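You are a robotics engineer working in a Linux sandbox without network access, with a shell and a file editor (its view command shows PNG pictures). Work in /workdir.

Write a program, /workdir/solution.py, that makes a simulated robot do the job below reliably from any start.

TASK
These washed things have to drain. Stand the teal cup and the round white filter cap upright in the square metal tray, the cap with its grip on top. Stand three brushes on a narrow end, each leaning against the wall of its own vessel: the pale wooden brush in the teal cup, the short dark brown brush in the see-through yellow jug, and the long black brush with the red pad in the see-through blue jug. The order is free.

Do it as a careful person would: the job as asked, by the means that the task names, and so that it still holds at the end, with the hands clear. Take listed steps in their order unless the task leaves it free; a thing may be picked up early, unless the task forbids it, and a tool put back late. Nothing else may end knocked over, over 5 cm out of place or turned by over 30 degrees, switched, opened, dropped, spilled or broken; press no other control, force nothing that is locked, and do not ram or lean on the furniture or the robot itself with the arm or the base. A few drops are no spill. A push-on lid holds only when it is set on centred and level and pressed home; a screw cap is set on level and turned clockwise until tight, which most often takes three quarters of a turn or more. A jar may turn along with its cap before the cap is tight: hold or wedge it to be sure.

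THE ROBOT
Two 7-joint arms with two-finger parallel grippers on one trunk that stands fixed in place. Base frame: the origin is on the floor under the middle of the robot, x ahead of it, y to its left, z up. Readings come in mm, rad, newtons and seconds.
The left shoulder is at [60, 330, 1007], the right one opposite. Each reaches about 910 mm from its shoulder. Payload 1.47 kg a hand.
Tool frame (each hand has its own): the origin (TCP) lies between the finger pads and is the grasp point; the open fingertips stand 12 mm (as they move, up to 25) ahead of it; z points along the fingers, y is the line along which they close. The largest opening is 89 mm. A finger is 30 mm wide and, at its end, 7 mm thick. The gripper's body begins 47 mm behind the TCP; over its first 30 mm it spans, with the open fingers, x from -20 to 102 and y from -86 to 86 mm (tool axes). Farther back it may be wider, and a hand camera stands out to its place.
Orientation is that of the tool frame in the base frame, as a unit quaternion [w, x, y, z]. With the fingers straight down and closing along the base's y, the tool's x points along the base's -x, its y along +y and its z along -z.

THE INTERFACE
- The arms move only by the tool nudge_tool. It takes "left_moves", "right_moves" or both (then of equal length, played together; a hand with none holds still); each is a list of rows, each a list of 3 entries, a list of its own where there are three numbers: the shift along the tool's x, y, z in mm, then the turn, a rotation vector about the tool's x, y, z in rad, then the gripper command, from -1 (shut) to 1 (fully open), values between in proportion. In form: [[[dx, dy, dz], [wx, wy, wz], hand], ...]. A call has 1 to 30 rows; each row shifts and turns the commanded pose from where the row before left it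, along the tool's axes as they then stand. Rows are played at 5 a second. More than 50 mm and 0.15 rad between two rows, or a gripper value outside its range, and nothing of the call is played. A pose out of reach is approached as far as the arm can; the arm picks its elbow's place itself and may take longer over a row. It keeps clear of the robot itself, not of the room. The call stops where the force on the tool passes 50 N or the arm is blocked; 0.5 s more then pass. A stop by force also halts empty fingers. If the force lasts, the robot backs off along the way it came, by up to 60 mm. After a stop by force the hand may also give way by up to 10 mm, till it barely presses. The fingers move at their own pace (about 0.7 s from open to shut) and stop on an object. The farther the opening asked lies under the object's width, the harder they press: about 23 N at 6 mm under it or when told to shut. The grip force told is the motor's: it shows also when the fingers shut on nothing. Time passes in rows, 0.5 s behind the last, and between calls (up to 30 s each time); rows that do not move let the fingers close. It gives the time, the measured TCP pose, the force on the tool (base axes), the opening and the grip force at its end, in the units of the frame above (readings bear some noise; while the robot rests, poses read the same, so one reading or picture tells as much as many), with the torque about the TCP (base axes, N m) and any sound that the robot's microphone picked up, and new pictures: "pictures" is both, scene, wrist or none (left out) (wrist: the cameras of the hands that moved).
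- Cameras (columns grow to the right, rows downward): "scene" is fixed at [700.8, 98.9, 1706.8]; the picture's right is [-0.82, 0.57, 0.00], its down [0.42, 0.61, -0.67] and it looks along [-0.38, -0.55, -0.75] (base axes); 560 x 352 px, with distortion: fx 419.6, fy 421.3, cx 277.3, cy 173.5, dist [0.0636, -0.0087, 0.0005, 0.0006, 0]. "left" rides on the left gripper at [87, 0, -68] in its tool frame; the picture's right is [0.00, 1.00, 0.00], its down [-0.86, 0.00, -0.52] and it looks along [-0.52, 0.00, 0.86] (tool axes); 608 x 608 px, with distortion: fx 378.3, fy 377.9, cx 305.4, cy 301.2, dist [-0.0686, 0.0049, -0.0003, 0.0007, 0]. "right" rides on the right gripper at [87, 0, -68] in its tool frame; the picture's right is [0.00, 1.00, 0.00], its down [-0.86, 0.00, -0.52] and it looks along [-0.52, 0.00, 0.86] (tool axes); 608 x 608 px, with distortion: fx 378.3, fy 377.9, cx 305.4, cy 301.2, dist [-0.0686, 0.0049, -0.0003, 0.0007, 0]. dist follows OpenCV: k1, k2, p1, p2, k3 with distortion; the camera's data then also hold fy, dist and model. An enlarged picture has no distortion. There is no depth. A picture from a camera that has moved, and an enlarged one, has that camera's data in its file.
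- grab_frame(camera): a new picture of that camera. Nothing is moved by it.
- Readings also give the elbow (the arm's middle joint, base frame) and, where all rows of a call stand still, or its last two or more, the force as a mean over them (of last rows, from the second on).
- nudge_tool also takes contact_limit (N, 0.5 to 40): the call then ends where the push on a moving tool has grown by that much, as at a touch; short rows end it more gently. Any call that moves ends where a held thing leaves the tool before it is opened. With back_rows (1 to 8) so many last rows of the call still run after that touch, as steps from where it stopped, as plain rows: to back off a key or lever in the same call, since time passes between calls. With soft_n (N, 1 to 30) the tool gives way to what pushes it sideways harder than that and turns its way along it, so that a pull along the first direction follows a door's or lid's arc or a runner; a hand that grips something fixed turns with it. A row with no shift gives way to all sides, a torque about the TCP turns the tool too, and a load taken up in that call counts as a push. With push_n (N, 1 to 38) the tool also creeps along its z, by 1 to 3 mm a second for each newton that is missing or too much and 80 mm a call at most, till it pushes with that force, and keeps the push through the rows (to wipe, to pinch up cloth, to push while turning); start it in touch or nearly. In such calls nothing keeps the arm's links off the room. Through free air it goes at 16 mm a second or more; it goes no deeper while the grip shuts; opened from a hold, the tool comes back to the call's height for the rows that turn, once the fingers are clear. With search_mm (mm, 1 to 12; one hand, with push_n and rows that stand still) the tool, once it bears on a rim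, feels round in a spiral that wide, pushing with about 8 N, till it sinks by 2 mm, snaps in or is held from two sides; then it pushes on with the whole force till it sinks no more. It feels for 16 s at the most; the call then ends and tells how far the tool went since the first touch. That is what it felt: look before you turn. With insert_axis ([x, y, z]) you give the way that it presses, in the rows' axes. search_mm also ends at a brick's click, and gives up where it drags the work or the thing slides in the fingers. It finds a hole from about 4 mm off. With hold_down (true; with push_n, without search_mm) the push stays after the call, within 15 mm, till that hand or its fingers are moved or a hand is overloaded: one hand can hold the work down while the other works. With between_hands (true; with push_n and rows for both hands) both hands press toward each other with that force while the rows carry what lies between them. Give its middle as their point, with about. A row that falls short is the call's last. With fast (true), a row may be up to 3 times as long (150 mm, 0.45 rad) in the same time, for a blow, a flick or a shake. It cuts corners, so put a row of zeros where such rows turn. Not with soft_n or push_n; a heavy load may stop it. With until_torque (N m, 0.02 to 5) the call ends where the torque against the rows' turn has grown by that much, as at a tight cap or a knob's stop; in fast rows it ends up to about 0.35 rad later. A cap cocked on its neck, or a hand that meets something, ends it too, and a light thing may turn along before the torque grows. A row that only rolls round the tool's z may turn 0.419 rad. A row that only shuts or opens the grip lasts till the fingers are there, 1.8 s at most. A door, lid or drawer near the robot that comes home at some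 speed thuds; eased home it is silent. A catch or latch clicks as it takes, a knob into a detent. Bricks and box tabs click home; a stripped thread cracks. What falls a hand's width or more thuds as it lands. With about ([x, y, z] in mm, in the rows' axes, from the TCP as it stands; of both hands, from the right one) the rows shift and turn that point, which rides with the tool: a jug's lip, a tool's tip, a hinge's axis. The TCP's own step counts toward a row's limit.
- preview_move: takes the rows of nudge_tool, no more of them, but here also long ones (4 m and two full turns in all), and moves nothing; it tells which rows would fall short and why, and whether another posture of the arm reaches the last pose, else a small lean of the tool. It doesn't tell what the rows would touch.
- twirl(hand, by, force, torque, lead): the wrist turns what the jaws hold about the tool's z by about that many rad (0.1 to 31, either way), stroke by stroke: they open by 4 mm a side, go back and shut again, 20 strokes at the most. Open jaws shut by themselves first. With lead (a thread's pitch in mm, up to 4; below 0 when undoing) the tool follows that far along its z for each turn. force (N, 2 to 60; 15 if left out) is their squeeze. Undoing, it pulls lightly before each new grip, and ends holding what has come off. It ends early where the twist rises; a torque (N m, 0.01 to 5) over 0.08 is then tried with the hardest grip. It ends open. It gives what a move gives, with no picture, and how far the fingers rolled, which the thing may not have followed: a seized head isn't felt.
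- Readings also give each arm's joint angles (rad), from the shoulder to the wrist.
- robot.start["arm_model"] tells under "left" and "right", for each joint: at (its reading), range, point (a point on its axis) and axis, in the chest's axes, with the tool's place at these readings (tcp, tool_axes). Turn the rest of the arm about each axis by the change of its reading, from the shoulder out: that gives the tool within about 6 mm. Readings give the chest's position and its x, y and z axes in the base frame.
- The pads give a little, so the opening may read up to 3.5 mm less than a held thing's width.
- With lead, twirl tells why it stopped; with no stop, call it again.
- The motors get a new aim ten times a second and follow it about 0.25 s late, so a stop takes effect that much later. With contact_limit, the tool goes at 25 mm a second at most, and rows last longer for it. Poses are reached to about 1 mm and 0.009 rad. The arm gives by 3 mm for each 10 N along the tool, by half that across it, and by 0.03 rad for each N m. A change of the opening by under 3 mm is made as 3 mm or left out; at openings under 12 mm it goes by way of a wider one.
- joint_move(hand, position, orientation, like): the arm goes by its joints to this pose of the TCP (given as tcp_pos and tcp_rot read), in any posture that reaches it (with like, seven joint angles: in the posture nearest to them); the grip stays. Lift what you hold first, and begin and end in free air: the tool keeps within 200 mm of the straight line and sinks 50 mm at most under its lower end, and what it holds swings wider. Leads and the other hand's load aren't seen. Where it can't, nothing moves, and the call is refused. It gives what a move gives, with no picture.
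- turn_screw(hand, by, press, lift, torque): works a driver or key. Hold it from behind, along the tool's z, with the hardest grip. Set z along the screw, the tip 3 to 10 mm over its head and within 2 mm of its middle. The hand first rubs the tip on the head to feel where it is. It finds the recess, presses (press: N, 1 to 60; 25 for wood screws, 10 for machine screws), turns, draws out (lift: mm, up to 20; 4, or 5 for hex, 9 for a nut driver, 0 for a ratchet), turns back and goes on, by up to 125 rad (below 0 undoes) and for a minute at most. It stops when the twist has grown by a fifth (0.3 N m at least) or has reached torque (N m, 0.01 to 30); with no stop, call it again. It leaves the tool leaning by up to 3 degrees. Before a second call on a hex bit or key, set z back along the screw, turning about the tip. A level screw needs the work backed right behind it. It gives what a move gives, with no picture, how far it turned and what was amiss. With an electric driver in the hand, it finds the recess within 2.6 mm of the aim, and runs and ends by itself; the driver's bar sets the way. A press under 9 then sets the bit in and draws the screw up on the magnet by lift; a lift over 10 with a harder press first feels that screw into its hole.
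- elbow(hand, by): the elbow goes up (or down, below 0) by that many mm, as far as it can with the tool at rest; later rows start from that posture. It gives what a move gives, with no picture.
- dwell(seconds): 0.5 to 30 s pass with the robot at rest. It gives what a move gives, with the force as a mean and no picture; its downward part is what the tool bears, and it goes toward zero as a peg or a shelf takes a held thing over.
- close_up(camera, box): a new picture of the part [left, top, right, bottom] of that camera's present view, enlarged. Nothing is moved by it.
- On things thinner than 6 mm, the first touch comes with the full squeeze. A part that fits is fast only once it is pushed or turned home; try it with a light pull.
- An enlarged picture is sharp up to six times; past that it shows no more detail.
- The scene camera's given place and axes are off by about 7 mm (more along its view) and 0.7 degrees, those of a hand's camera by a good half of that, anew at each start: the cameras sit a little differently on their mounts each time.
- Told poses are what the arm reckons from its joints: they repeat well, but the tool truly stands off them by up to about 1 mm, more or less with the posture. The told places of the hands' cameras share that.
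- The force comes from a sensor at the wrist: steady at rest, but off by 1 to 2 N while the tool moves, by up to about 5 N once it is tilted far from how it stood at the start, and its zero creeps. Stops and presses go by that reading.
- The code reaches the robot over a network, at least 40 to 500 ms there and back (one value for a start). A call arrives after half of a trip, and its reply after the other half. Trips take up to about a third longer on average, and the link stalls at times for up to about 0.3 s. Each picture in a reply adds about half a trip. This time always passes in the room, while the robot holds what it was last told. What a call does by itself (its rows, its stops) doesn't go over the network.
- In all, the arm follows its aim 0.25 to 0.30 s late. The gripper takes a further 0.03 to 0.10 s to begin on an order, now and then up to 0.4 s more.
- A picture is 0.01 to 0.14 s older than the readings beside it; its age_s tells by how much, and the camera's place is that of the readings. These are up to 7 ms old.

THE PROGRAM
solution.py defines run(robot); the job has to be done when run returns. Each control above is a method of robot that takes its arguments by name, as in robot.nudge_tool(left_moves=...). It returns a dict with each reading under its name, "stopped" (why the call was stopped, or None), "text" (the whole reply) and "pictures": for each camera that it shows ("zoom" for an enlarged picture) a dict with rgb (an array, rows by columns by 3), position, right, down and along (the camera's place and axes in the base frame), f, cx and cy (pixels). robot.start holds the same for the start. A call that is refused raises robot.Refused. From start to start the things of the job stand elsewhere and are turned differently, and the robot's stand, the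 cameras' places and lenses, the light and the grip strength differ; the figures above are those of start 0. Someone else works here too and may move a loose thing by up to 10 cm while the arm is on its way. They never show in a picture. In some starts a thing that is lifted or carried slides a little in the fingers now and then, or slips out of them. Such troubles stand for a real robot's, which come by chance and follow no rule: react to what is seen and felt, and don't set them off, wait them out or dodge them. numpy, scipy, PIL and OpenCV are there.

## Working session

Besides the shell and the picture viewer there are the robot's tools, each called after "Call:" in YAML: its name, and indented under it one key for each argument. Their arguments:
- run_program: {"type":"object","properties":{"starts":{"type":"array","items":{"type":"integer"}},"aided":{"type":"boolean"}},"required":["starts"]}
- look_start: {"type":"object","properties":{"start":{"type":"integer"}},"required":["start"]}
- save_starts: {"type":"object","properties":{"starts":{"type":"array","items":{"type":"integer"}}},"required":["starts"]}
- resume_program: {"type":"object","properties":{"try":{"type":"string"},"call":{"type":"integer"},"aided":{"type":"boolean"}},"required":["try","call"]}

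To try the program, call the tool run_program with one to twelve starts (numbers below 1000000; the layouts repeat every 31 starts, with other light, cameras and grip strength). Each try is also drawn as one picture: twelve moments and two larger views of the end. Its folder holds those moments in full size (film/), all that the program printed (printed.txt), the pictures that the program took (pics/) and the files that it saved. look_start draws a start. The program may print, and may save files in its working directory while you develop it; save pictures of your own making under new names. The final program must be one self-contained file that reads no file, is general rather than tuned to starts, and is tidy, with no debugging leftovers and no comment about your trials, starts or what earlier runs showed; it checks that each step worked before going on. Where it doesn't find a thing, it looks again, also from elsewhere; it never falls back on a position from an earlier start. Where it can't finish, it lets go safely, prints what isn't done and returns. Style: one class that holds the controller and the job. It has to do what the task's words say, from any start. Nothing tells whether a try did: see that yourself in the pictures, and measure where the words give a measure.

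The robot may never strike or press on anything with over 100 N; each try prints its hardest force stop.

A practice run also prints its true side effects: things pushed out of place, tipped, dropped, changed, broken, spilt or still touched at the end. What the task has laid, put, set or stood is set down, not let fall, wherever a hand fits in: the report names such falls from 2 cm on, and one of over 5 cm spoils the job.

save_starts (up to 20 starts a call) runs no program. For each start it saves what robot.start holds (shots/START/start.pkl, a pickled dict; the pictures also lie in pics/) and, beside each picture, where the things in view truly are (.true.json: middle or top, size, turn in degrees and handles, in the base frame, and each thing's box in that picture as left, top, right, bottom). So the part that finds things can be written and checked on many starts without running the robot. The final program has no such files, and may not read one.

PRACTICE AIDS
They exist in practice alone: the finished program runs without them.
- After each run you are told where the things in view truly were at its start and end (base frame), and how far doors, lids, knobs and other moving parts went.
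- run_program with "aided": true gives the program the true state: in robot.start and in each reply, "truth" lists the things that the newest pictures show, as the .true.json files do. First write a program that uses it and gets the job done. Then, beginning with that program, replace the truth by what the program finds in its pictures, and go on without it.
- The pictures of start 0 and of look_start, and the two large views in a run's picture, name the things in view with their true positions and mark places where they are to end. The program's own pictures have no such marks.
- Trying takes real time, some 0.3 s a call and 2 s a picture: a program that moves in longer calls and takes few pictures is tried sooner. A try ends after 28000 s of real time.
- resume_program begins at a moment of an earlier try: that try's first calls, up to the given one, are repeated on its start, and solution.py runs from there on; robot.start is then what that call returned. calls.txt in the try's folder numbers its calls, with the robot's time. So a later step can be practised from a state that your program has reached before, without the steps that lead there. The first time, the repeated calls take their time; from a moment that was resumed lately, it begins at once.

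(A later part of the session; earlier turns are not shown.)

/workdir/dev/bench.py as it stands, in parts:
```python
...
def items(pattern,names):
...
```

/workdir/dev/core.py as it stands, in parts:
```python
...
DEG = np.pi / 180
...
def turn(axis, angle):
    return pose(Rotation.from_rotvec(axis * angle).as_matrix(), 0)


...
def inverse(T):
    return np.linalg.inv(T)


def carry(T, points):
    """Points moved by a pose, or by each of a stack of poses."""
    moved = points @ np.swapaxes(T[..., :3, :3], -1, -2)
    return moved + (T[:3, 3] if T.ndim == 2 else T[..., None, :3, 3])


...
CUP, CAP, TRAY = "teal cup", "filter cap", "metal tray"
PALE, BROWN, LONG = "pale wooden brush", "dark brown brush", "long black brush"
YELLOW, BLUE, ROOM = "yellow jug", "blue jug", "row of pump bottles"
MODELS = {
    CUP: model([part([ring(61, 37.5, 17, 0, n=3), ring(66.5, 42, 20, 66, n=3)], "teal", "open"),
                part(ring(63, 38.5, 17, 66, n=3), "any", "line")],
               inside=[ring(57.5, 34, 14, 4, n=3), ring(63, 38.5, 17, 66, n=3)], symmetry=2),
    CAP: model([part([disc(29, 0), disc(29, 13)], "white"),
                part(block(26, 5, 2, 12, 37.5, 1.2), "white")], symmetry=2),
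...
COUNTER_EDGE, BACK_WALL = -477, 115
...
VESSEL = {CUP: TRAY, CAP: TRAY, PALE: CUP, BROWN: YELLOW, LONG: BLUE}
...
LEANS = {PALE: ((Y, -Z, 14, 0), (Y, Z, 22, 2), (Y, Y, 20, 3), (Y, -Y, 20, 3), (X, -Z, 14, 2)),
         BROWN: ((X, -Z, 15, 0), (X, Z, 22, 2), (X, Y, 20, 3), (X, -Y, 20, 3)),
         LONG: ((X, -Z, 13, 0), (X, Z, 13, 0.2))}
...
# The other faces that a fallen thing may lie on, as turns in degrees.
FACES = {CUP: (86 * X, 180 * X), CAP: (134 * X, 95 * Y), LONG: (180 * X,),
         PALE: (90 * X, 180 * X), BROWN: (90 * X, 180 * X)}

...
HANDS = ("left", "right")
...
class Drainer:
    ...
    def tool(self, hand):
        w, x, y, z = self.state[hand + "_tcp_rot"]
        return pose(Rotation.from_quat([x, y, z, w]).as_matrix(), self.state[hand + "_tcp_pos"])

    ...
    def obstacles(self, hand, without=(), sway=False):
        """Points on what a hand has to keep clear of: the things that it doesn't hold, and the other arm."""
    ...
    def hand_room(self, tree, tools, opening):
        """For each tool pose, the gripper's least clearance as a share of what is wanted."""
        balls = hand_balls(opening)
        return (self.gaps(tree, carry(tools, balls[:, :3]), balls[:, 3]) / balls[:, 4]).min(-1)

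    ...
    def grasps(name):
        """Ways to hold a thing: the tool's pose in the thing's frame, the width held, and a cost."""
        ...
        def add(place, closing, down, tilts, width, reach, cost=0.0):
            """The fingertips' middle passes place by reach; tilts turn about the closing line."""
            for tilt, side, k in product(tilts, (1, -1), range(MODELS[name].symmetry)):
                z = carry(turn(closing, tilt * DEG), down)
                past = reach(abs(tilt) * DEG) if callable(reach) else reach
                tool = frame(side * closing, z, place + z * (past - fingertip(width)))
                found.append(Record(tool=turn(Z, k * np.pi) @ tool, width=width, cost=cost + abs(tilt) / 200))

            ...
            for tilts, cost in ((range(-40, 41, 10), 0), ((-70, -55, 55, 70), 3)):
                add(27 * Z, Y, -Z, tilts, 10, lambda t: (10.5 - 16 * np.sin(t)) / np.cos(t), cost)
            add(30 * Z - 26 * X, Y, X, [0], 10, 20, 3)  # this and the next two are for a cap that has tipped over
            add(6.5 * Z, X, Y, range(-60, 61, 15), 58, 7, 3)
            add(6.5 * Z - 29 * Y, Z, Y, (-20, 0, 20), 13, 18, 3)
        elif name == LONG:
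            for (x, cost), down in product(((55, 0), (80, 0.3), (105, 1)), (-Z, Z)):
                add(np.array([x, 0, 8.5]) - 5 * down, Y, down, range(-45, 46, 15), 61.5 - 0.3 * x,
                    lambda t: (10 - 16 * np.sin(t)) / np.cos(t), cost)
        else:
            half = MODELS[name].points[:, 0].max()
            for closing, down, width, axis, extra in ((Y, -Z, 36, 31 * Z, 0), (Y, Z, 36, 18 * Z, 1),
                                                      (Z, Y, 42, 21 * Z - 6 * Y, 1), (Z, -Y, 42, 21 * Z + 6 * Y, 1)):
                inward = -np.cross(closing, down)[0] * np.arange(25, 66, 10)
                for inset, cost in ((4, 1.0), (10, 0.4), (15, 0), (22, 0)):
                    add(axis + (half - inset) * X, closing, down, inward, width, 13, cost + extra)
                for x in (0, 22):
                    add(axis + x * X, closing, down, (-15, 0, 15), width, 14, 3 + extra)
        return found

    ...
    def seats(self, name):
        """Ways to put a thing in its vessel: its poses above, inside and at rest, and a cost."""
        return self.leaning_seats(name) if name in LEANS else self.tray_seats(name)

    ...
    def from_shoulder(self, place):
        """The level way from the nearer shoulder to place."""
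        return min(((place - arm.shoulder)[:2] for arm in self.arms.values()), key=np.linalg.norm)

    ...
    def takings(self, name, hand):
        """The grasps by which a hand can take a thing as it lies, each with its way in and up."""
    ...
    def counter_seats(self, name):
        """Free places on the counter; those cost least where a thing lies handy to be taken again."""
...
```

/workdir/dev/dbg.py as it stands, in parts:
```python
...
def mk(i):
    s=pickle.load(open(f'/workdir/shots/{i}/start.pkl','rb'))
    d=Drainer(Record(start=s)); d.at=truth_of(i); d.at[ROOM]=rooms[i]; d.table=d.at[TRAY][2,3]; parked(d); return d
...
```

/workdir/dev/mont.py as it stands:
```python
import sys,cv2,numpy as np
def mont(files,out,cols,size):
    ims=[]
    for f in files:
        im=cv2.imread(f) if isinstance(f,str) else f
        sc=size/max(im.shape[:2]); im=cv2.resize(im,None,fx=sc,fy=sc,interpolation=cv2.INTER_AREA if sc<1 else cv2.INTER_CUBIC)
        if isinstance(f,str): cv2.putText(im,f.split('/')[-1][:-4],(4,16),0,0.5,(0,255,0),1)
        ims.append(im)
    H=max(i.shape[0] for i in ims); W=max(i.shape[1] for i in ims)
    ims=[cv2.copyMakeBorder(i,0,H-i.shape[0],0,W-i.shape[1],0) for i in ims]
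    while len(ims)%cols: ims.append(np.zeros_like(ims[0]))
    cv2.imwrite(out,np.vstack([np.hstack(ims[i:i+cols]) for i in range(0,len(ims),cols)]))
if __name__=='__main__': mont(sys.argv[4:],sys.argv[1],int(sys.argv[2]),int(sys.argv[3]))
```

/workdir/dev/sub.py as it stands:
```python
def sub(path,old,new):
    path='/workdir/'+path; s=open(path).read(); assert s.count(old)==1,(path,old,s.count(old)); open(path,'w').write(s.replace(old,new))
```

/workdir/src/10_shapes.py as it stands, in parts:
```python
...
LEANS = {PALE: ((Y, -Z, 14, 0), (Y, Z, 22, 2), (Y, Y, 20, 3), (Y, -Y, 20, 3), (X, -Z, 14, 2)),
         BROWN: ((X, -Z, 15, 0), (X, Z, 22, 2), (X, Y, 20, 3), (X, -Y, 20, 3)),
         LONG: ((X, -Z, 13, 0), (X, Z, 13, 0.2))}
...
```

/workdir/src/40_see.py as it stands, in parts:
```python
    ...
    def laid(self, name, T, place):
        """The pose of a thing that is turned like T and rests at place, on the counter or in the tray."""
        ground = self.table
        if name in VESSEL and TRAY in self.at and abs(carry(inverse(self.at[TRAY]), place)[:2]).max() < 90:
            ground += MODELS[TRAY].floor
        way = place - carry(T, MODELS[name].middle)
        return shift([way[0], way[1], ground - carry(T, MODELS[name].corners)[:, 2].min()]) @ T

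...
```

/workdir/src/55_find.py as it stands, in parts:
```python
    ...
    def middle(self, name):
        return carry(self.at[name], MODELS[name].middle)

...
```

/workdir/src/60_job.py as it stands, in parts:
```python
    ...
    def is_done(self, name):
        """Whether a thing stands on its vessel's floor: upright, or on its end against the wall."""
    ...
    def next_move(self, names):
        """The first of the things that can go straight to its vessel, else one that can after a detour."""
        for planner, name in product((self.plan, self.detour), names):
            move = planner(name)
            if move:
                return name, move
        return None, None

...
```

```bash
cd /workdir && sed -n 1207,1380p solution.py; ls dev
```

```text
    def middle(self, name):
        return carry(self.at[name], MODELS[name].middle)

    def contents(self, vessel):
        """The things that stand in a vessel, and those that stand in them."""
        inside = [name for name in VESSEL if VESSEL[name] == vessel and name not in self.carried() and self.is_in(name)]
        return inside + [inner for name in inside for inner in self.contents(name)]

    def spots(self):
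        return carry(self.at[ROOM], WORK_MIDDLE + np.array([[-40, y, 30] for y in (-250, 0, 250)]))

    def overview(self):
        return [view for spot in self.spots() for view in self.zoom(spot, 190)]

    def hands_near(self, target):
        """The nearer hand, and the other one too if it isn't far."""
        far = {hand: np.linalg.norm((target - arm.shoulder)[:2]) for hand, arm in self.arms.items()}
        return [hand for hand in sorted(far, key=far.get) if far[hand] <= max(850, min(far.values()))]

    def look_from(self, hand, target, distance, swing, dip):
        """Take a hand's camera to where it sees target. Returns its views, one or none."""
        self.grip[hand] = OPEN
        for tool, posture in self.viewpoints(hand, target, distance, swing, dip)[:3]:
            if self.travel(hand, tool, posture) is None:
                return [self.snap(hand)]
        return []

    def look_at(self, target, *standpoints):
        """Views of target by the scene camera, and by the nearer hand at each distance, swing and dip."""
        self.park_both()
        hand, views = self.hands_near(target)[0], self.zoom(target, 190)
        for standpoint in standpoints:
            views += self.look_from(hand, target, *standpoint)
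        self.park(hand)
        return views

    def look_around(self, angles):
        """The hands' views of the whole counter, with a swing and a dip for each of its spots."""
        views = []
        for hand in HANDS:
            for spot, (swing, dip) in zip(self.spots(), angles):
                if hand in self.hands_near(spot):
                    views += self.look_from(hand, spot, 420, swing, dip)
            self.park(hand)
        return views

    def calibrate(self, views, reaches):
        self.at = self.fit(views, {name: self.standing(name, T) for name, T in self.at.items()}, reaches, True)

    def find_counter(self):
        """Find the row of bottles by the scene camera; if that is unsure, the hands look out from their rests."""
        views = [self.scene, self.snap("scene")]
        for bearings in ((), (-30, 30)):
            for hand in HANDS:
                for bearing in bearings:
                    ahead = carry(turn(Z, bearing * DEG), 800 * X) + (self.table + 60) * Z
                    views += self.look_from(hand, self.arms[hand].shoulder * [1, 1, 0] + ahead, 560, 0, 35)
                self.park(hand)
            match, T = self.sweep(views, ROOM, shift(self.table * Z), shift(750 * X), (450, 950), 22, swing=1.4)
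            if match >= SEEN:
                break
        self.at[ROOM] = T

    def survey(self):
        """Find the things, the counter's height and the cameras' errors; look again while something is missing."""
        first = [self.view(self.state["pictures"][hand], hand) for hand in HANDS]
        self.park_both()
        self.find_counter()
        far, near = self.overview(), []
        for angles in (((25, 55), (0, 85), (-25, 65)), ((-25, 75), (25, 55), (25, 85)), ((0, 65), (-50, 65), (0, 45))):
            near += self.look_around(angles)
            level, area, views = shift(self.table * Z), self.at[ROOM] @ shift(WORK_MIDDLE), near + far
            missing = [name for name in MODELS if name not in self.at]
            self.at.update({name: self.sweep(near or far, name, level, area, WORK_HALF, 10, count=3)[1]
                            for name in missing if name != CAP})
            self.calibrate(near + first, (12, 8, 5, 3))
            self.calibrate(views + first, (25, 18, 12, 8, 5, 3, 2, 2))
            self.at[ROOM] = self.sweep(views, ROOM, self.at[ROOM], shift(self.middle(ROOM)), (90, 90), 12, swing=0.3)[1]
            doubtful = [name for name in missing if name == CAP or self.match(views, name, self.at[name]) < SEEN]
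            self.at = {name: T for name, T in self.at.items() if name not in doubtful}
            for name in doubtful:
                match, T = self.sweep(views, name, shift(self.table * Z), area, WORK_HALF, 5, count=6)
                if match < SEEN and len(near) > 6:
                    match, T = self.fallen(views, name, area, WORK_HALF)
                if match >= SEEN:
                    self.at[name] = T
            if len(self.at) == len(MODELS):
                break
        for hand in HANDS:
            spot = min(self.spots(), key=lambda spot: np.linalg.norm(spot - self.arms[hand].shoulder))
            if hand in self.hands_near(spot):
                views += self.look_from(hand, spot, 330, 75, 85) + self.look_from(hand, spot, 330, -75, 85)
                self.park(hand)
        for _ in range(2):
            self.calibrate(views + first, (8, 5, 3, 2, 2))

    def best_of(self, views, name, guess, rival):
        """The match and pose of a thing fitted where it was, unless the rival pair fits clearly better."""
        stay = self.fit(views, {name: guess(name, self.at[name])}, (8, 5, 3, 2))[name]
        match = self.match(views, name, stay)
        return rival if rival[0] > max(match + 0.1, SEEN) else (match, stay)

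    def leaning(self, views, name, vessel):
        """The match and pose of a brush that stands or leans anyhow in a vessel."""
        there = self.at[vessel]
        poses = [there @ turn(Z, spin * DEG) @ turn(Y, (lean - 90) * DEG) @ turn(X, roll * DEG)
                 for spin, lean, roll in product(range(0, 360, 18), (2, 11, 19, 27, 37, 50, 70, 90), range(0, 360, 90))]
        poses = np.array([shift(MODELS[vessel].floor * Z) @ self.laid(name, T, there[:3, 3]) for T in poses])
        shifts = np.array(list(product(range(-36, 37, 9), range(-36, 37, 9), [0])))
        return self.search(views, name, poses, shifts, 6, self.loose, count=6)

    def relocated(self, views, name):
        """The match and pose of a thing that may have been pushed aside, or have settled in its vessel."""
        if name in LEANS and self.is_in(name):
            rival = self.leaning(views, name, VESSEL[name])
        else:
            rival = self.sweep(views, name, self.at[name], shift(self.middle(name)), (115, 115), 6, swing=0.7)
        return self.best_of(views, name, self.resting, rival)

    def note(self, name, T):
        """Take T as a thing's pose. If it has been moved, so has what stands in it."""
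        turns = [T @ turn(Z, 2 * np.pi * k / MODELS[name].symmetry) for k in range(MODELS[name].symmetry)]
        T = min(turns, key=lambda turned: apart(turned, self.at[name])[1])
        if self.differ(name, T, self.at[name]) > 8:
            self.at.update({inner: T @ inverse(self.at[name]) @ self.at[inner] for inner in self.contents(name)})
        self.at[name] = T

    def locate(self, views, name):
        """Update a thing's pose from the views. Returns whether it was seen."""
        match, T = self.relocated(views, name)
        seen = match >= SEEN or match >= GLIMPSED and self.differ(name, T, self.at[name]) < 6
        if seen:
            self.note(name, T)
        return seen

    def proof(self, views, name, T):
        """The match that T needs where the arm hides much: a big change takes more, above all if little shows."""
        change = self.differ(name, T, self.at[name])
        return SEEN + min(change / 200, 0.1) if change < 10 or self.in_view(views, name, T) else PLAIN

    def locate_load(self, views):
        """Update how the held thing sits in the fingers, in which it may slide and swing."""
        load, tool = self.load, self.tool(self.load.hand)

        def held(_, T):
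            return T, tool, np.array([3, 0.3, 3, 0.01, 0.04, 0.01])

        poses = np.array([tool @ turn(Y, angle) @ load.pose for angle in np.linspace(-0.8, 0.8, 21)])
        shifts = np.array(list(product(range(-24, 25, 6), [0], range(-18, 31, 6)))) @ tool[:3, :3].T
        match, T = self.best_of(views, load.name, held, self.search(views, load.name, poses, shifts, 4, held))
        if match >= max(self.proof(views, load.name, T), self.match(views, load.name, self.at[load.name]) + 0.1):
            self.at[load.name], load.pose = T, inverse(tool) @ T

    def propped(self, views, name, place):
        """The match and pose of a thing that is propped up or perched anyhow near place."""
        angles = product(range(0, 360, 18), range(0, 180, 18), range(0, 360 // MODELS[name].symmetry, 30))
        poses = np.array([self.laid(name, turn(Z, spin * DEG) @ turn(X, tilt * DEG) @ turn(Z, roll * DEG), place)
                          for spin, tilt, roll in angles])
        shifts = np.array(list(product(range(-48, 49, 12), range(-48, 49, 12), range(0, 46, 15))))
        return self.search(views, name, poses, shifts, 8, self.loose, count=8)

    def fallen(self, views, name, area, extent):
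        """The match and pose of a thing that may lie on any face in the area, or stand in its vessel."""
        found = [self.sweep(views, name, self.laid(name, turn(face, DEG), area[:3, 3]), area, extent, 6)
                 for face in (0 * X, *FACES.get(name, ()))]
        if name in LEANS and VESSEL[name] in self.at:
            found.append(self.leaning(views, name, VESSEL[name]))
        match, T = max(found, key=itemgetter(0))
        rival = self.propped(views, name, carry(T, MODELS[name].middle))
        return rival if rival[0] > match + 0.1 else (match, T)

    def recover(self, name, place):
        """Search for a thing that may have fallen: first round place, then all over the counter."""
__pycache__
bench.py
brief.sh
build.sh
cases.py
col.py
core.py
creep.py
crop.py
dbg.py
dims.py
ends.py
events.sh
exp1.py
exp2.py
exp3.py
exp4.py
final_v1.py
final_v2.py
final_v3.py
final_v4.py
fitbottle.py
fitlong.py
geo.py
hide.py
kin.py
logged.py
m1.py
m2.py
m3.py
m4.py
m5.py
mont.py
offmove.py
offplan.py
offsway.py
ortho.py
replay.py
rooms.pkl
rooms.py
rooms2.py
scramble.py
sstat.py
story.py
sub.py
t1.py
tcal.py
tcap.py
tlean.py
topview.py
tprop.py
trace.py
troom.py
troom2.py
troom3.py
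truthworld.py
tside.py
tsurvey.py
tway.py
vis0.py
vstat.py
wrapper.py
wrapper_gone.py
wrapper_plain.py
```

```bash
cd /workdir && cat dev/cases.py; cat dev/truthworld.py; cat dev/wrapper_plain.py; cat dev/build.sh; ls shots | tr '\n' ' '; awk 'NR>=165 && NR<=200' runs/031_start1258/calls.txt | tr '\n' ';'; tail -3 runs/031_start1258/calls.txt
```

```text
from dbg import *
from logged import unpack,short,Logged
def load_all(path):
    f=open(path,'rb'); out=[]
    while True:
        try: out.append(pickle.load(f))
        except EOFError: return out
class Run:
    def __init__(s,folder):
        s.folder=folder if '/' in folder else '/workdir/runs/'+folder; s.calls=load_all(s.folder+'/calls.pkl'); s.cases=load_all(s.folder+'/cases.pkl')
        s.d=Drainer(Record(start=unpack(s.calls[0])))
    def reply(s,n): return s.calls[n][2] if n else s.calls[0]
    def view(s,n,camera):
        o=unpack(s.reply(n)); p=o['pictures']; st=next(r for r in map(s.reply,range(n,-1,-1)) if r and 'clock' in r); st={k:v for k,v in st.items() if k not in('pictures','truth')}
        v=mkv(s.d,dict(state=st,picture=p.get('zoom') or p[camera],camera=camera)); v.call=n; return v
    def setup(s,c):
        d=s.d; d.at=dict(c['at']); d.mounts=dict(c['mounts']); d.table=c['table']; d.load=c['load'] and Record(**c['load'])
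        return [s.view(*k) for k in c['calls']]
    def case(s,n,name): return next(c for c in s.cases if c['n']==n and short(c['name'])==name)
def crop(d,v,name,T,size=400,plain=False,pad=1.25):
    m=carry(inverse(d.eye(v))@T,MODELS[name].middle); c=project(v,m); r=v.f*MODELS[name].radius*pad/m[2]; z=size/2/r
    im=cv2.warpAffine((255*(v.rgb[:,:,::-1]/255.)**.7).astype('u1'),np.array([[z,0,size/2-z*c[0]],[0,z,size/2-z*c[1]]]),(size,size),flags=cv2.INTER_CUBIC)
    if not plain:
        P,N,I=d.visible(v,d.eye(v),name,{**d.at,name:T})
        if len(P)>5:
            o,l,sc=edge_offsets(v,MODELS[name],P,N,I,3); g=l*np.exp(-.5*(o/(1+sc))**2)
            for p,k in zip((project(v,P)-c)*z+size/2,g): cv2.circle(im,np.round(p*8).astype(int),10,(0,255,0) if k>.3 else (0,0,255),-1,cv2.LINE_AA,3)
    cv2.putText(im,f'{v.call}{v.camera[0]}',(4,16),0,.5,(255,255,0),1); return im
if __name__=='__main__':
    ims=[]
    for a in sys.argv[1:]:
        f,n,name=a.split(':'); R=Run(f); c=R.case(int(n),name); V=R.setup(c)
        ims+=[crop(R.d,v,c['name'],c['result'][1],330) for v in V]
    mont(ims,'/workdir/viz/a.png',4,330)
import sys; sys.path.insert(0,'/workdir/dev')
import json,pickle
from core import *
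NAMES={'steam water cup':CUP,'pump filter':CAP,'steel tray':TRAY,'collar brush':PALE,'suede brush':BROWN,'clothes brush':LONG,'measuring jug':YELLOW,'catch jug':BLUE}
def tpose(t):
    n=NAMES[t['name']]; off={YELLOW:17,BLUE:17.5}.get(n,0)
    return shift([*t['centre'][:2],t['foot_top_z'][0]+0.3])@turn(Z,t['yaw']*DEG)@shift([-off,0,0])
def truth_of(i):
    T={}
    for c in ['scene','left','right']:
        for t in json.load(open(f'/workdir/shots/{i}/pics/000_{c}.true.json'))['things']:
            if t['name'] in NAMES: T[NAMES[t['name']]]=tpose(t)
    return T
import sys; sys.path.insert(0,'/workdir/dev')
import os; os.environ['OMP_NUM_THREADS']='1'; os.environ['OPENBLAS_NUM_THREADS']='1'
import logged,scramble
def run(robot):
    sys.stdout=open('log.txt','w',buffering=1); logged.run(logged.Tap(robot))
#!/bin/bash
cd /workdir; cat src/*.py > dev/core.py
0 1 10 11 12 13 14 15 16 17 18 19 2 20 200 201 202 203 204 205 206 207 208 209 21 210 211 212 213 214 215 216 217 218 219 22 23 24 25 26 27 28 29 3 30 31 32 33 34 35 36 37 38 39 4 5 6 7 8 9 165 370.1 s nudge_tool;166 374.2 s nudge_tool;167 374.4 s grab_frame;168 374.6 s close_up;169 376.6 s nudge_tool;170 378.3 s nudge_tool;171 380.7 s nudge_tool;172 382.3 s nudge_tool;173 385.6 s nudge_tool;174 388.0 s nudge_tool;175 388.1 s close_up;176 390.8 s nudge_tool;177 390.9 s grab_frame;178 394.5 s nudge_tool;179 394.6 s grab_frame;180 400.9 s nudge_tool;181 401.0 s grab_frame;182 404.1 s nudge_tool;183 405.3 s joint_move;184 434.8 s close_up;185 435.0 s close_up;186 435.2 s close_up;187 448.1 s nudge_tool;188 448.2 s grab_frame;189 448.5 s close_up;190 449.7 s nudge_tool;191 453.7 s nudge_tool;192 453.8 s grab_frame;193 454.0 s close_up;194 455.8 s nudge_tool;195 457.2 s nudge_tool;196 459.2 s nudge_tool;197 459.4 s grab_frame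;198 459.6 s close_up;199 460.6 s nudge_tool;200 463.1 s nudge_tool;313 713.8 s nudge_tool
314 713.9 s grab_frame
315 718.2 s nudge_tool
```

View /workdir/viz/story_1261.png

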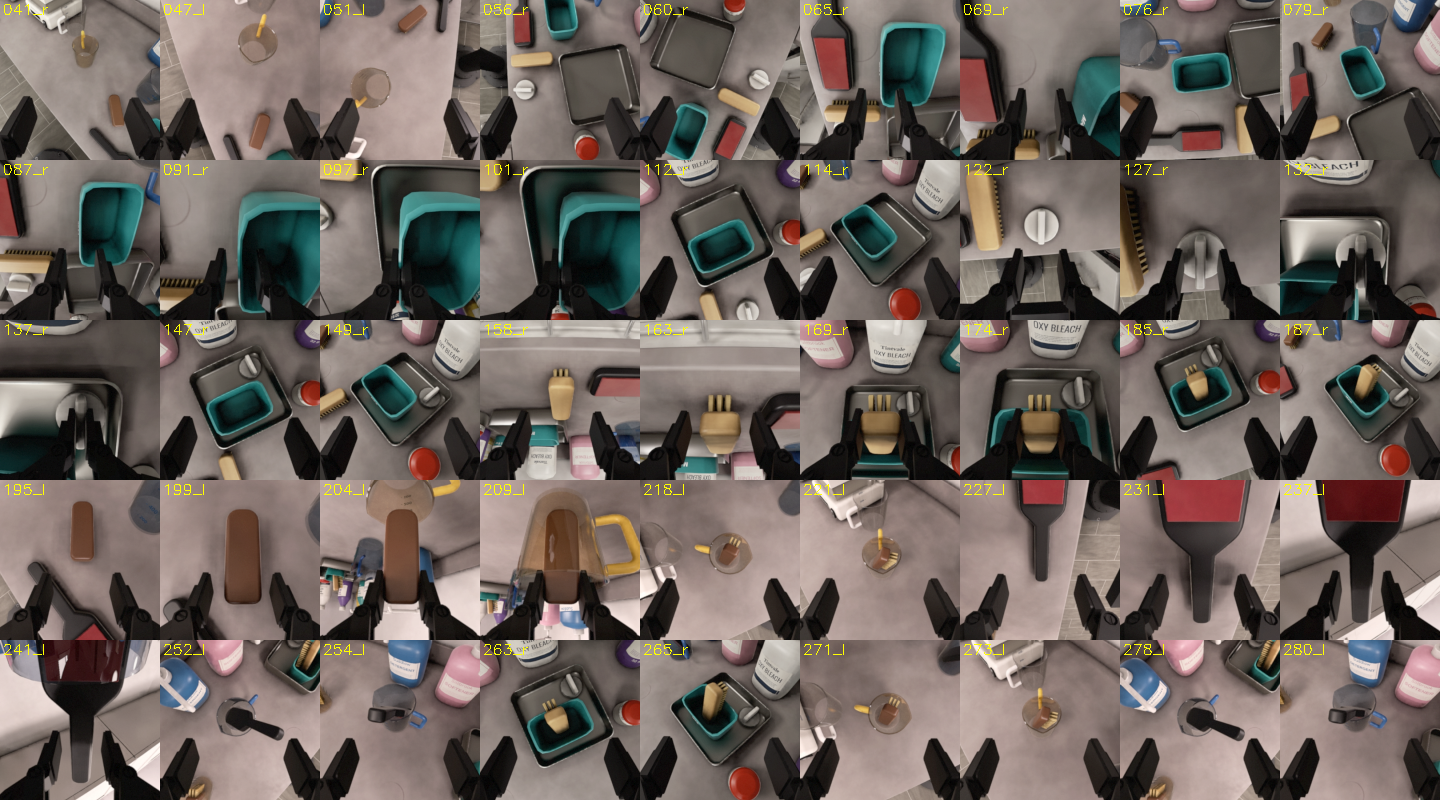

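```bash
cd /workdir && cat dev/offplan.py; cat dev/scramble.py | head -70; cat dev/wrapper.py; sed -n 585,660p solution.py
```

```text
from dbg import *
def kind(d,n,m):
    if n!=PALE or not m.vessel: return ""
    T=inverse(d.at[CUP])@m.seat.way[2]; return "["+"XY"[int(abs(T[1,0])>.1)]+("b" if T[2,2]>.1 else "k" if T[2,2]<-.1 else "s")+"]"
for i in map(int,sys.argv[1:]):
    d=mk(i); out=[]; t0=time.time()
    for k in range(8):
        todo=[n for n,v in VESSEL.items() if not d.is_done(n) and (v!=CUP or d.is_done(CUP))]
        n,m=d.next_move(todo)
        if not m: break
        out.append(f'{n[:4]}{"" if m.vessel else "*"} {m.hold.hand[0]}{m.cost:.1f}{kind(d,n,m)}'); d.at[n]=getattr(m.seat,'settled',m.seat.way[2])
    print(i,f'{time.time()-t0:.0f}s',*out,'LEFT' if todo else '',*todo,flush=True)
"""Development only: lay things on other faces or on edges, forget them, then do the job."""
from logged import *
class Scramble(Logged):
    def upset(s,n,turns,up,rim=None):
        seats=[]
        if rim is None:
            base=[x for x in s.counter_seats(n) if x.way[2][2,2]>.99]; base=sorted(base,key=lambda x:x.cost+s.rng.random()*2)[:150]
            for b,R in product(base,turns):
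                T=b.way[2]; rest=shift(up*Z)@s.laid(n,T@R,carry(T,MODELS[n].middle)); seats.append(Record(way=np.array([shift(u*Z)@rest for u in (50,14,0)]),cost=2*s.rng.random()))
        else:
            for k,x,a in product(range(4),(-40,0,40),range(0,360,45)):
                rest=s.at[TRAY]@turn(Z,k*np.pi/2)@shift([x,99+rim,52])@turn(Z,a*DEG); seats.append(Record(way=np.array([shift(u*Z)@rest for u in (50,14,0)]),cost=2*s.rng.random()))
        for _ in range(3):
            m=s.cheapest(s.placing(n,s.takings(n,h),seats,None) for h in HANDS); s.log('UPSET',short(n),s.desc(m))
            if not m: return
            if s.take(n,m.hold):
                h=m.hold.hand; s.travel(h,m.tools[0],m.postures[0])
                if not s.still_held(): return
                s.line(h,m.tools[1]); s.line(h,shift(-10*Z)@m.tools[2],step=1,contact_limit=3); s.release((m.tools[3]-m.tools[2])[:3,3]); s.set_grip(h,OPEN); p=s.middle(n); s.park(h); del s.at[n]; s.recover(n,p*[1,1,0]+(s.table+20)*Z); return
            s.park_both()
    def survey(s):
        super().survey(); s.rng=np.random.default_rng(int(abs(s.state['clock'])*10)); k=int(os.getcwd().split('start')[-1])%4
        side=[turn(X,a*DEG) for a in (55,-55)]; back=[turn(Y,a*DEG) for a in (120,-120)]
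        if k==0: s.upset(PALE,side,18); s.upset(BROWN,back,5)
        if k==1: s.upset(BROWN,side,18); s.upset(PALE,back,5)
        if k==2: s.upset(CAP,None,0,-8); s.upset(LONG,[turn(Y,-120*DEG)],5)
        if k==3: s.upset(CUP,None,0,14); s.upset(CAP,[turn(a,d*DEG) for a in (X,Y) for d in (85,-85)],18)
        s.log('SCRAMBLED')
import os
import sys; sys.path.insert(0,'/workdir/dev')
import os; os.environ['OMP_NUM_THREADS']='1'; os.environ['OPENBLAS_NUM_THREADS']='1'
import logged,scramble
def run(robot):
    sys.stdout=open('log.txt','w',buffering=1); logged.run(logged.Tap(robot),scramble.Scramble)
    def carried(self):
        return [self.load.name, *self.load.riders] if self.load else []

    def obstacles(self, hand, without=(), sway=False):
        """Points on what a hand has to keep clear of: the things that it doesn't hold, and the other arm."""
        without = [*without, *self.carried()]
        points = [carry(T, MODELS[name].points) for name, T in self.at.items() if name not in without]
        if sway and BLUE in self.at and LONG not in without and (LONG not in self.at or self.is_in(LONG)):
            points.append(carry(self.at[BLUE], SWAY))
        if hand:
            centres, radii = self.body(HANDS[1 - HANDS.index(hand)])
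            sphere = unit(skin(box([-1] * 3, [1] * 3), 0.45))
            points.append(thin(np.vstack(centres[:, None] + (radii[:, None, None] + 20) * sphere), 15))
        return cKDTree(np.vstack(points), balanced_tree=False, compact_nodes=False)

    def gaps(self, tree, centres, radii):
        """Free room round each ball, up to about 30 mm."""
        radii = np.broadcast_to(radii, centres.shape[:-1])
        distance = centres[..., 2] - self.table
        for group, bound in ((radii < 15, 45), (radii >= 15, 115)):
            near = tree.query(centres[group], distance_upper_bound=bound)[0]
            distance[group] = np.minimum(distance[group], np.minimum(near, bound))
        if ROOM in self.at:
            depth, _, height = np.moveaxis(carry(inverse(self.at[ROOM]), centres), -1, 0)
            cupboard = np.maximum(CUPBOARD_FRONT - depth, CUPBOARD_BOTTOM - height)
            distance = np.minimum(distance, np.minimum(BACK_WALL - depth, cupboard))
        return distance - radii

    def hand_room(self, tree, tools, opening):
        """For each tool pose, the gripper's least clearance as a share of what is wanted."""
        balls = hand_balls(opening)
        return (self.gaps(tree, carry(tools, balls[:, :3]), balls[:, 3]) / balls[:, 4]).min(-1)

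    def arm_balls(self, hand, q):
        _, points, axes = self.forward(hand, q)
        wrist, elbow = points[:, 5], points[:, 3]
        back = axes[:, 4] * np.sign(((elbow - wrist) * axes[:, 4]).sum(1, keepdims=True))
        centres = [wrist, wrist + 48 * axes[:, 5], wrist - 48 * axes[:, 5], elbow]
        centres += [wrist + back * d for d in (70, 140, 210, 280)]
        return np.stack(centres, 1), np.array([48, 44, 44, 65, 62, 55, 55, 60])

    def body(self, hand):
        """The centres and radii of balls that fill an arm and its hand as they stand."""
        balls, (centres, radii) = hand_balls(self.width(hand)), self.arm_balls(hand, self.joints(hand))
        return np.vstack([carry(self.tool(hand), balls[:, :3]), centres[0]]), np.r_[balls[:, 3], radii]

    def arm_room(self, tree, hand, q):
        return self.gaps(tree, *self.arm_balls(hand, q)).min(-1) / 15

    def load_room(self, tree, name, poses):
        return self.gaps(tree, carry(poses, MODELS[name].coarse), 2).min(-1) / 6

    # -------------------------------------------------------------- moving

    def play(self, hand, poses, still=1, **options):
        """Lead the tool through the poses. Returns None, or why it stopped on the way."""
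        command = 2 * self.grip[hand] / OPEN - 1
        poses = list(poses)
        poses += (poses[-1:] or [self.tool(hand)]) * still
        while poses:
            rows, last = [], self.tool(hand)
            while poses and len(rows) < 30:
                way = between(last, poses[0], 48, 0.145)
                if len(way) == 1:
                    poses.pop(0)
                step, last = inverse(last) @ way[0], way[0]
                rows.append([step[:3, 3].tolist(), Rotation.from_matrix(step[:3, :3]).as_rotvec().tolist(), command])
            self.state = self.robot.nudge_tool(**{hand + "_moves": rows}, **options)
            if self.load:
                T = self.at[self.load.name] = self.tool(self.load.hand) @ self.load.pose
                self.at.update({name: T @ within for name, within in self.load.riders.items()})
            if self.state["stopped"]:
                return self.state["stopped"]
        return None

    def line(self, hand, *goals, step=25, **options):
```

```bash
cd /workdir && PYTHONPATH=dev python - <<'E'
from sub import sub
sub('src/10_shapes.py','LONG: (180 * X,),\n','LONG: (180 * X, 90 * X, -90 * X),\n')
sub('src/50_plan.py','''                    lambda t: (10 - 16 * np.sin(t)) / np.cos(t), cost)
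        else:''','''                    lambda t: (10 - 16 * np.sin(t)) / np.cos(t), cost)
            for (x, cost), down in product(((55, 1), (80, 1.3), (105, 2)), (-Y, Y)):  # for a brush on its edge
                add(np.array([x, 0, 9]), Z, down, range(-45, 46, 15), 18, 10, cost)
        else:''')
E
bash dev/build.sh; diff dev/core.py dev/final_v4.py
```

```text
235c235
< FACES = {CUP: (86 * X, 180 * X), CAP: (134 * X, 95 * Y), LONG: (180 * X, 90 * X, -90 * X),
---
> FACES = {CUP: (86 * X, 180 * X), CAP: (134 * X, 95 * Y), LONG: (180 * X,),
981,982d980
<             for (x, cost), down in product(((55, 1), (80, 1.3), (105, 2)), (-Y, Y)):  # for a brush on its edge
<                 add(np.array([x, 0, 9]), Z, down, range(-45, 46, 15), 18, 10, cost)
```

```bash
cd /workdir/dev && cat > offfall.py <<'E'
"""Is there a plan for a thing that has fallen on some face near where it was taken?"""
from dbg import *
F={LONG:[0*X,180*X,90*X,-90*X,90*X,-90*X],PALE:[0*X,90*X,180*X,90*Y],BROWN:[0*X,90*X,180*X,90*Y],CAP:[0*X,134*X,95*Y],CUP:[0*X,86*X,86*Y]}
only=[n for n in F if n[:4] in sys.argv[1].split(',')] if sys.argv[1]!='all' else list(F)
for i in map(int,sys.argv[2:]):
    d=mk(i); rng=np.random.default_rng(i)
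    for k in range(8):
        todo=[n for n,v in VESSEL.items() if not d.is_done(n) and (v!=CUP or d.is_done(CUP))]
        n,m=d.next_move(todo)
        if not m: break
        if n in only and m.vessel:
            here=d.middle(n); T0=d.at[n]; out=[]
            for face in F[n]:
                tree=d.obstacles(None,[n])
                for _ in range(300):
                    p=here+np.r_[rng.normal(0,40,2),0]; T=d.laid(n,turn(Z,rng.normal(0,.6))@T0@turn(face,DEG),p)
                    if tree.query(carry(T,MODELS[n].coarse))[0].min()>5 and carry(inverse(d.at[ROOM]),p)[0]>COUNTER_EDGE+15: break
                d.at[n]=T; _,mm=d.next_move([n])
                out.append(f'{face.sum():.0f}{"XY"[int(face[1]!=0)]}:'+('NONE' if not mm else ('' if mm.vessel else '*')+f'{mm.cost:.0f}'))
            print(i,n[:4],*out,flush=True)
        d.at[n]=getattr(m.seat,'settled',m.seat.way[2])
E
(timeout 560 python offfall.py all 0 1 2 3 4 5 18 > /tmp/f1.txt 2>&1 &) ; timeout 560 python offfall.py all 10 12 15 16 20 25 28 > /tmp/f2.txt 2>&1; sleep 5; cat /tmp/f1.txt /tmp/f2.txt | sort -k2,2 -s
```

```text
0 dark 0X:2 90X:*5 180X:6 90Y:2
1 dark 0X:2 90X:*4 180X:7 90Y:2
2 dark 0X:2 90X:NONE 180X:6 90Y:6
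3 dark 0X:2 90X:11 180X:*4 90Y:6
4 dark 0X:2 90X:9 180X:6 90Y:2
5 dark 0X:2 90X:8 180X:8 90Y:2
18 dark 0X:3 90X:*6 180X:*6 90Y:*5
10 dark 0X:2 90X:9 180X:6 90Y:2
12 dark 0X:2 90X:NONE 180X:*5 90Y:2
15 dark 0X:3 90X:*5 180X:*6 90Y:5
16 dark 0X:2 90X:NONE 180X:*7 90Y:7
20 dark 0X:2 90X:NONE 180X:*5 90Y:2
25 dark 0X:2 90X:10 180X:6 90Y:5
0 filt 0X:2 134X:*8 95Y:*13
1 filt 0X:3 134X:*9 95Y:*8
2 filt 0X:3 134X:*8 95Y:*8
3 filt 0X:3 134X:*8 95Y:*7
4 filt 0X:5 134X:*6 95Y:*10
5 filt 0X:2 134X:*8 95Y:3
18 filt 0X:3 134X:*11 95Y:6
10 filt 0X:2 134X:*8 95Y:6
12 filt 0X:2 134X:NONE 95Y:3
15 filt 0X:2 134X:NONE 95Y:*10
16 filt 0X:2 134X:NONE 95Y:*11
20 filt 0X:3 134X:*7 95Y:*8
25 filt 0X:6 134X:*6 95Y:*10
28 filt 0X:2 134X:NONE 95Y:3
0 long 0X:1 180X:1 90X:2 -90X:2 90X:2 -90X:2
1 long 0X:1 180X:1 90X:2 -90X:2 90X:2 -90X:2
2 long 0X:1 180X:1 90X:2 -90X:3 90X:2 -90X:2
3 long 0X:2 180X:1 90X:2 -90X:2 90X:2 -90X:2
4 long 0X:1 180X:1 90X:2 -90X:2 90X:2 -90X:2
5 long 0X:1 180X:*6 90X:2 -90X:2 90X:2 -90X:2
18 long 0X:1 180X:1 90X:2 -90X:3 90X:3 -90X:2
10 long 0X:2 180X:1 90X:2 -90X:2 90X:2 -90X:2
12 long 0X:3 180X:1 90X:3 -90X:2 90X:NONE -90X:4
15 long 0X:2 180X:1 90X:2 -90X:2 90X:2 -90X:3
16 long 0X:1 180X:1 90X:3 -90X:3 90X:3 -90X:2
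20 long 0X:1 180X:1 90X:2 -90X:2 90X:2 -90X:2
25 long 0X:1 180X:1 90X:2 -90X:2 90X:2 -90X:2
0 pale 0X:1 90X:3 180X:4 90Y:1
1 pale 0X:2 90X:3 180X:4 90Y:2
2 pale 0X:1 90X:3 180X:4 90Y:2
3 pale 0X:1 90X:2 180X:3 90Y:2
4 pale 0X:1 90X:4 180X:2 90Y:2
5 pale 0X:4 90X:2 180X:4 90Y:4
18 pale 0X:1 90X:5 180X:6 90Y:1
10 pale 0X:2 90X:5 180X:6 90Y:1
12 pale 0X:3 90X:3 180X:4 90Y:2
15 pale 0X:1 90X:5 180X:4 90Y:2
16 pale 0X:1 90X:2 180X:2 90Y:2
20 pale 0X:1 90X:3 180X:3 90Y:2
25 pale 0X:1 90X:2 180X:2 90Y:1
0 teal 0X:5 86X:6 86Y:7
1 teal 0X:6 86X:9 86Y:NONE
2 teal 0X:6 86X:11 86Y:NONE
3 teal 0X:7 86X:9 86Y:NONE
4 teal 0X:7 86X:NONE 86Y:8
5 teal 0X:9 86X:11 86Y:NONE
18 teal 0X:6 86X:NONE 86Y:NONE
10 teal 0X:5 86X:7 86Y:6
12 teal 0X:9 86X:NONE 86Y:NONE
15 teal 0X:6 86X:7 86Y:NONE
16 teal 0X:7 86X:9 86Y:NONE
20 teal 0X:6 86X:NONE 86Y:NONE
25 teal 0X:6 86X:9 86Y:NONE
28 teal 0X:7 86X:9 86Y:NONE
```

```bash
cd /workdir/dev && cat > offfall2.py <<'E'
"""A thing falls on a face; can the whole job still be planned to its end?"""
from dbg import *
F={'dark':(BROWN,[90*X,-90*X,90*X]),'filt':(CAP,[134*X,-134*X]),'teal':(CUP,[86*X,-86*X]),'tealY':(CUP,[86*Y,-86*Y])}
def todo_of(d): return [n for n,v in VESSEL.items() if not d.is_done(n) and (v!=CUP or d.is_done(CUP))]
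def finish(d,name):
    out=[]
    for k in range(9):
        if d.is_done(name): return ' '.join(out)
        n,m=d.next_move(todo_of(d))
        if not m: break
        out.append(f'{n[:4]}{"" if m.vessel else "*"}{m.cost:.0f}'); d.at[n]=getattr(m.seat,'settled',m.seat.way[2])
    return ' '.join(out)+f' STUCK takings={[len(d.takings(name,h)) for h in HANDS]} seats={len(d.counter_seats(name))}'
if __name__=='__main__':
  for i in map(int,sys.argv[2:]):
    d=mk(i); keys=sys.argv[1].split(',')
    while keys:
        n,m=d.next_move(todo_of(d))
        if not m: break
        for key in [k for k in keys if F[k][0]==n]:
            keys.remove(key); here=d.middle(n); at=dict(d.at); rng=np.random.default_rng(i)
            for j,face in enumerate(F[key][1]):
                tree=d.obstacles(None,[n])
                for _ in range(300):
                    p=here+np.r_[rng.normal(0,40,2),0]; T=d.laid(n,turn(Z,rng.normal(0,.6))@at[n]@turn(face,DEG),p)
                    if tree.query(carry(T,MODELS[n].coarse))[0].min()>5 and carry(inverse(d.at[ROOM]),p)[0]>COUNTER_EDGE+15: break
                d.at[n]=T; r=finish(d,n); print(key,i,j,r,flush=True)
                if 'STUCK' in r: pickle.dump(d.at,open(f'/tmp/stuck_{key}_{i}_{j}.pkl','wb'))
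                d.at=dict(at)
        d.at[n]=getattr(m.seat,'settled',m.seat.way[2])
E
rm -f /tmp/stuck_*; (timeout 570 python offfall2.py dark,filt,teal 2 4 12 18 5 3 > /tmp/f1.txt 2>&1 &) ; timeout 570 python offfall2.py dark,filt,teal 15 16 20 28 10 25 > /tmp/f2.txt 2>&1; sleep 5; cat /tmp/f1.txt /tmp/f2.txt | sort -k1,1 -s
```

```text
dark 2 0 dark10
dark 2 1 dark10
dark 2 2 dark11
dark 4 0 dark9
dark 4 1 dark9
dark 4 2 dark9
dark 12 0 long1 STUCK takings=[10, 17] seats=4992
dark 12 1 long1 STUCK takings=[38, 24] seats=4992
dark 12 2 long2 STUCK takings=[4, 38] seats=4992
dark 18 0 dark*5 dark10
dark 18 1 dark*8 dark10
dark 15 0 dark10
dark 15 1 long2 dark*5 dark12
dark 15 2 long2 dark9
dark 16 0 long1 STUCK takings=[42, 38] seats=4848
dark 16 1 long1 STUCK takings=[13, 0] seats=4848
dark 16 2 long1 STUCK takings=[0, 32] seats=4848
dark 20 0 long1 STUCK takings=[41, 16] seats=4272
dark 20 1 long1 STUCK takings=[0, 3] seats=4272
filt 2 0 pale2 dark2 long1 STUCK takings=[0, 4] seats=7680
filt 2 1 pale2 dark2 long1 filt*7 filt6
filt 4 0 pale1 dark2 long1 filt*6 filt7
filt 4 1 pale4 dark2 long1 filt*6 filt7
filt 12 0 pale3 dark6 long1 filt*7 filt2
filt 12 1 pale3 dark6 long1 filt*8 filt2
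filt 18 0 pale1 long2 filt*6 filt7
filt 18 1 pale1 long2 filt*7 filt5
filt 15 0 pale4 dark3 long2 STUCK takings=[6, 0] seats=7620
filt 15 1 pale1 dark3 long2 STUCK takings=[7, 0] seats=7620
filt 16 0 pale1 dark2 long1 filt*6 filt2
filt 16 1 pale1 dark2 long1 STUCK takings=[0, 6] seats=7320
filt 20 0 pale1 dark2 long1 STUCK takings=[0, 7] seats=7200
filt 20 1 pale1 dark2 long1 filt*7 filt4
teal 2 0 teal9
teal 2 1 filt1 dark5 long2 teal*3 teal8
teal 4 0 filt1 dark3 long1 teal*3 teal8
teal 4 1 teal8
teal 12 0 filt1 long1 dark*2 dark2 STUCK takings=[0, 0] seats=1620
teal 12 1 filt1 long1 teal*3 teal10
teal 18 0 teal10
teal 18 1 teal10
teal 15 0 teal10
teal 15 1 teal9
teal 16 0 teal9
teal 16 1 filt1 dark2 long1 teal*3 teal8
teal 20 0 filt1 dark2 long1 STUCK takings=[0, 0] seats=1476
teal 20 1 teal8
```

```bash
cd /workdir/dev && cat > /tmp/t.py <<'E'
import sys; sys.path.insert(0,'/workdir/dev')
from dbg import *
import core
i=16; d=mk(i); d.at=pickle.load(open(f'/tmp/stuck_dark_{i}_0.pkl','rb'))
print('jug',d.at[YELLOW][:3,3],np.linalg.norm(d.from_shoulder(d.at[YELLOW][:3,3])))
# hand room in the jug for each grasp and lean
tree=d.obstacles(None,[n for n in d.at if n!=YELLOW])
for lean in [(X,-Z,15,0),(X,Z,22,2),(X,Y,20,3),(X,Y,16,3),(X,Y,13,3),(X,-Y,20,3),(X,-Y,16,3),(X,-Y,13,3),(X,-Z,8,0)]:
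    core.LEANS[BROWN]=(lean,); S=d.seats(BROWN)
    if not S: print('no seat'); continue
    s=S[12]; out={}
    for g in d.grasps(BROWN):
        w=s.way@g.tool
        if w[2][2,3]<d.table+75: continue
        r=min(d.hand_room(tree,w[1:],g.width).min(),d.hand_room(tree,w[2],g.width+9)+.3)
        z=g.tool[:3,2]; key=('Z+' if z[2]>.1 else 'Z-' if z[2]<-.1 else 'Y+' if z[1]>0 else 'Y-')
        if r>.15: out.setdefault(key,set()).add((round(np.degrees(np.arccos(-w[2][2,2]))),round(r,1)))
    print(lean[1],lean[2],{k:[(int(a),float(b)) for a,b in sorted(v)] for k,v in out.items()})
E
python /tmp/t.py
```

```text
jug [811.07 148.98 891.3 ] 772.6869249759087
[-0. -0. -1.] 15 {'Z-': [(10, 1.4), (10, 1.6), (10, 1.8), (10, 2.0), (20, 1.3), (20, 1.5), (20, 1.6), (30, 0.5), (30, 1.2), (30, 1.4), (30, 1.6), (40, 0.9), (40, 1.3), (40, 1.5), (50, 0.7), (50, 1.6)]}
[0. 0. 1.] 22 {'Z+': [(3, 0.3), (3, 0.6), (3, 1.1), (13, 0.4), (13, 0.8), (23, 0.2), (23, 0.8), (33, 0.2), (33, 0.7), (43, 0.3)]}
[0. 1. 0.] 20 {'Y+': [(5, 0.4), (15, 0.2), (25, 0.3)]}
[0. 1. 0.] 16 {'Y+': [(9, 0.2), (49, 0.3)]}
[0. 1. 0.] 13 {'Y+': [(52, 0.4)]}
[-0. -1. -0.] 20 {'Y-': [(5, 0.4), (15, 0.2), (25, 0.3)]}
[-0. -1. -0.] 16 {'Y-': [(9, 0.2), (49, 0.3)]}
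[-0. -1. -0.] 13 {'Y-': [(52, 0.4)]}
[-0. -0. -1.] 8 {'Z-': [(17, 1.5), (17, 1.6), (17, 1.7), (27, 1.1), (27, 1.4), (27, 1.5), (27, 1.6), (37, 1.4), (37, 1.5), (47, 0.2), (47, 1.3), (47, 1.8), (57, 1.3)]}
```

```bash
cd /workdir && PYTHONPATH=dev python - <<'E'
from sub import sub
sub('src/10_shapes.py','(X, Y, 20, 3), (X, -Y, 20, 3)),','(X, Y, 20, 3), (X, -Y, 20, 3), (X, Y, 14, 4), (X, -Y, 14, 4)),')
E
bash dev/build.sh; cd dev; cat > /tmp/t2.py <<'E'
import sys,glob; sys.path.insert(0,'/workdir/dev')
from offfall2 import *
for f in sorted(glob.glob(f'/tmp/stuck_{sys.argv[1]}_*')):
    i=int(f.split('_')[2]); d=mk(i); d.at=pickle.load(open(f,'rb')); print(f,finish(d,F[sys.argv[1]][0]),flush=True)
E
(timeout 500 python offfall2.py dark 28 10 25 5 3 7 8 9 11 13 > /tmp/f1.txt 2>&1 &); timeout 300 python /tmp/t2.py dark; timeout 250 python offfall2.py dark 14 17 19 21 22 23 24 26 27 29 30; cat /tmp/f1.txt
```

```text
/tmp/stuck_dark_12_0.pkl dark*4 dark10
/tmp/stuck_dark_12_1.pkl dark10
/tmp/stuck_dark_12_2.pkl dark*3 dark10
/tmp/stuck_dark_16_0.pkl dark10
/tmp/stuck_dark_16_1.pkl dark11
/tmp/stuck_dark_16_2.pkl dark*4 dark10
/tmp/stuck_dark_20_0.pkl dark10
/tmp/stuck_dark_20_1.pkl dark*8 dark10
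dark 14 0 dark10
dark 14 1 dark9
dark 14 2 long1 dark*5 dark9
dark 17 0 dark10
dark 17 1 dark10
dark 17 2 dark10
dark 19 0 dark9
dark 19 1 dark10
dark 19 2 dark9
dark 21 0 dark9
dark 21 1 dark9
dark 21 2 dark9
dark 22 0 dark9
dark 22 1 dark9
dark 22 2 long1 dark*5 dark9
dark 23 0 dark9
dark 23 1 dark9
dark 23 2 dark9
dark 24 0 dark11
dark 24 1 dark10
dark 24 2 dark10
dark 26 0 dark9
dark 26 1 dark9
dark 26 2 dark9
dark 27 0 dark9
dark 27 1 dark9
dark 27 2 dark9
dark 29 0 dark10
dark 29 1 dark10
dark 29 2 dark10
dark 28 0 dark10
dark 28 1 long1 dark10
dark 28 2 dark10
dark 10 0 dark9
dark 10 1 dark10
dark 10 2 dark9
dark 25 0 dark*8 dark9
dark 25 1 dark9
dark 25 2 dark10
dark 5 0 long1 dark*4 dark9
dark 5 1 dark12
dark 5 2 dark8
dark 3 0 dark12
dark 3 1 dark10
dark 3 2 dark10
dark 7 0 long1 dark*7 dark9
dark 7 1 dark9
dark 7 2 long1 STUCK takings=[0, 0] seats=3696
dark 8 0 dark10
dark 8 1 dark10
dark 8 2 long1 dark*5 dark10
dark 9 0 dark9
dark 9 1 long1 dark*4 dark9
dark 9 2 dark9
dark 11 0 dark9
dark 11 1 dark9
dark 11 2 dark10
dark 13 0 long1 dark*7 dark8
dark 13 1 dark9
dark 13 2 dark9
```

```bash
cd /workdir && pgrep -af offfall; bash dev/build.sh; diff dev/core.py dev/final_v4.py; awk 'length>120' dev/core.py | wc -l; cp dev/wrapper_plain.py solution.py; ls runs | tail -3
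```

```text
228c228
<          BROWN: ((X, -Z, 15, 0), (X, Z, 22, 2), (X, Y, 20, 3), (X, -Y, 20, 3), (X, Y, 14, 4), (X, -Y, 14, 4)),
---
>          BROWN: ((X, -Z, 15, 0), (X, Z, 22, 2), (X, Y, 20, 3), (X, -Y, 20, 3)),
235c235
< FACES = {CUP: (86 * X, 180 * X), CAP: (134 * X, 95 * Y), LONG: (180 * X, 90 * X, -90 * X),
---
> FACES = {CUP: (86 * X, 180 * X), CAP: (134 * X, 95 * Y), LONG: (180 * X,),
981,982d980
<             for (x, cost), down in product(((55, 1), (80, 1.3), (105, 2)), (-Y, Y)):  # for a brush on its edge
<                 add(np.array([x, 0, 9]), Z, down, range(-45, 46, 15), 18, 10, cost)
0
031_start1261
031_start1262
031_start1263
```

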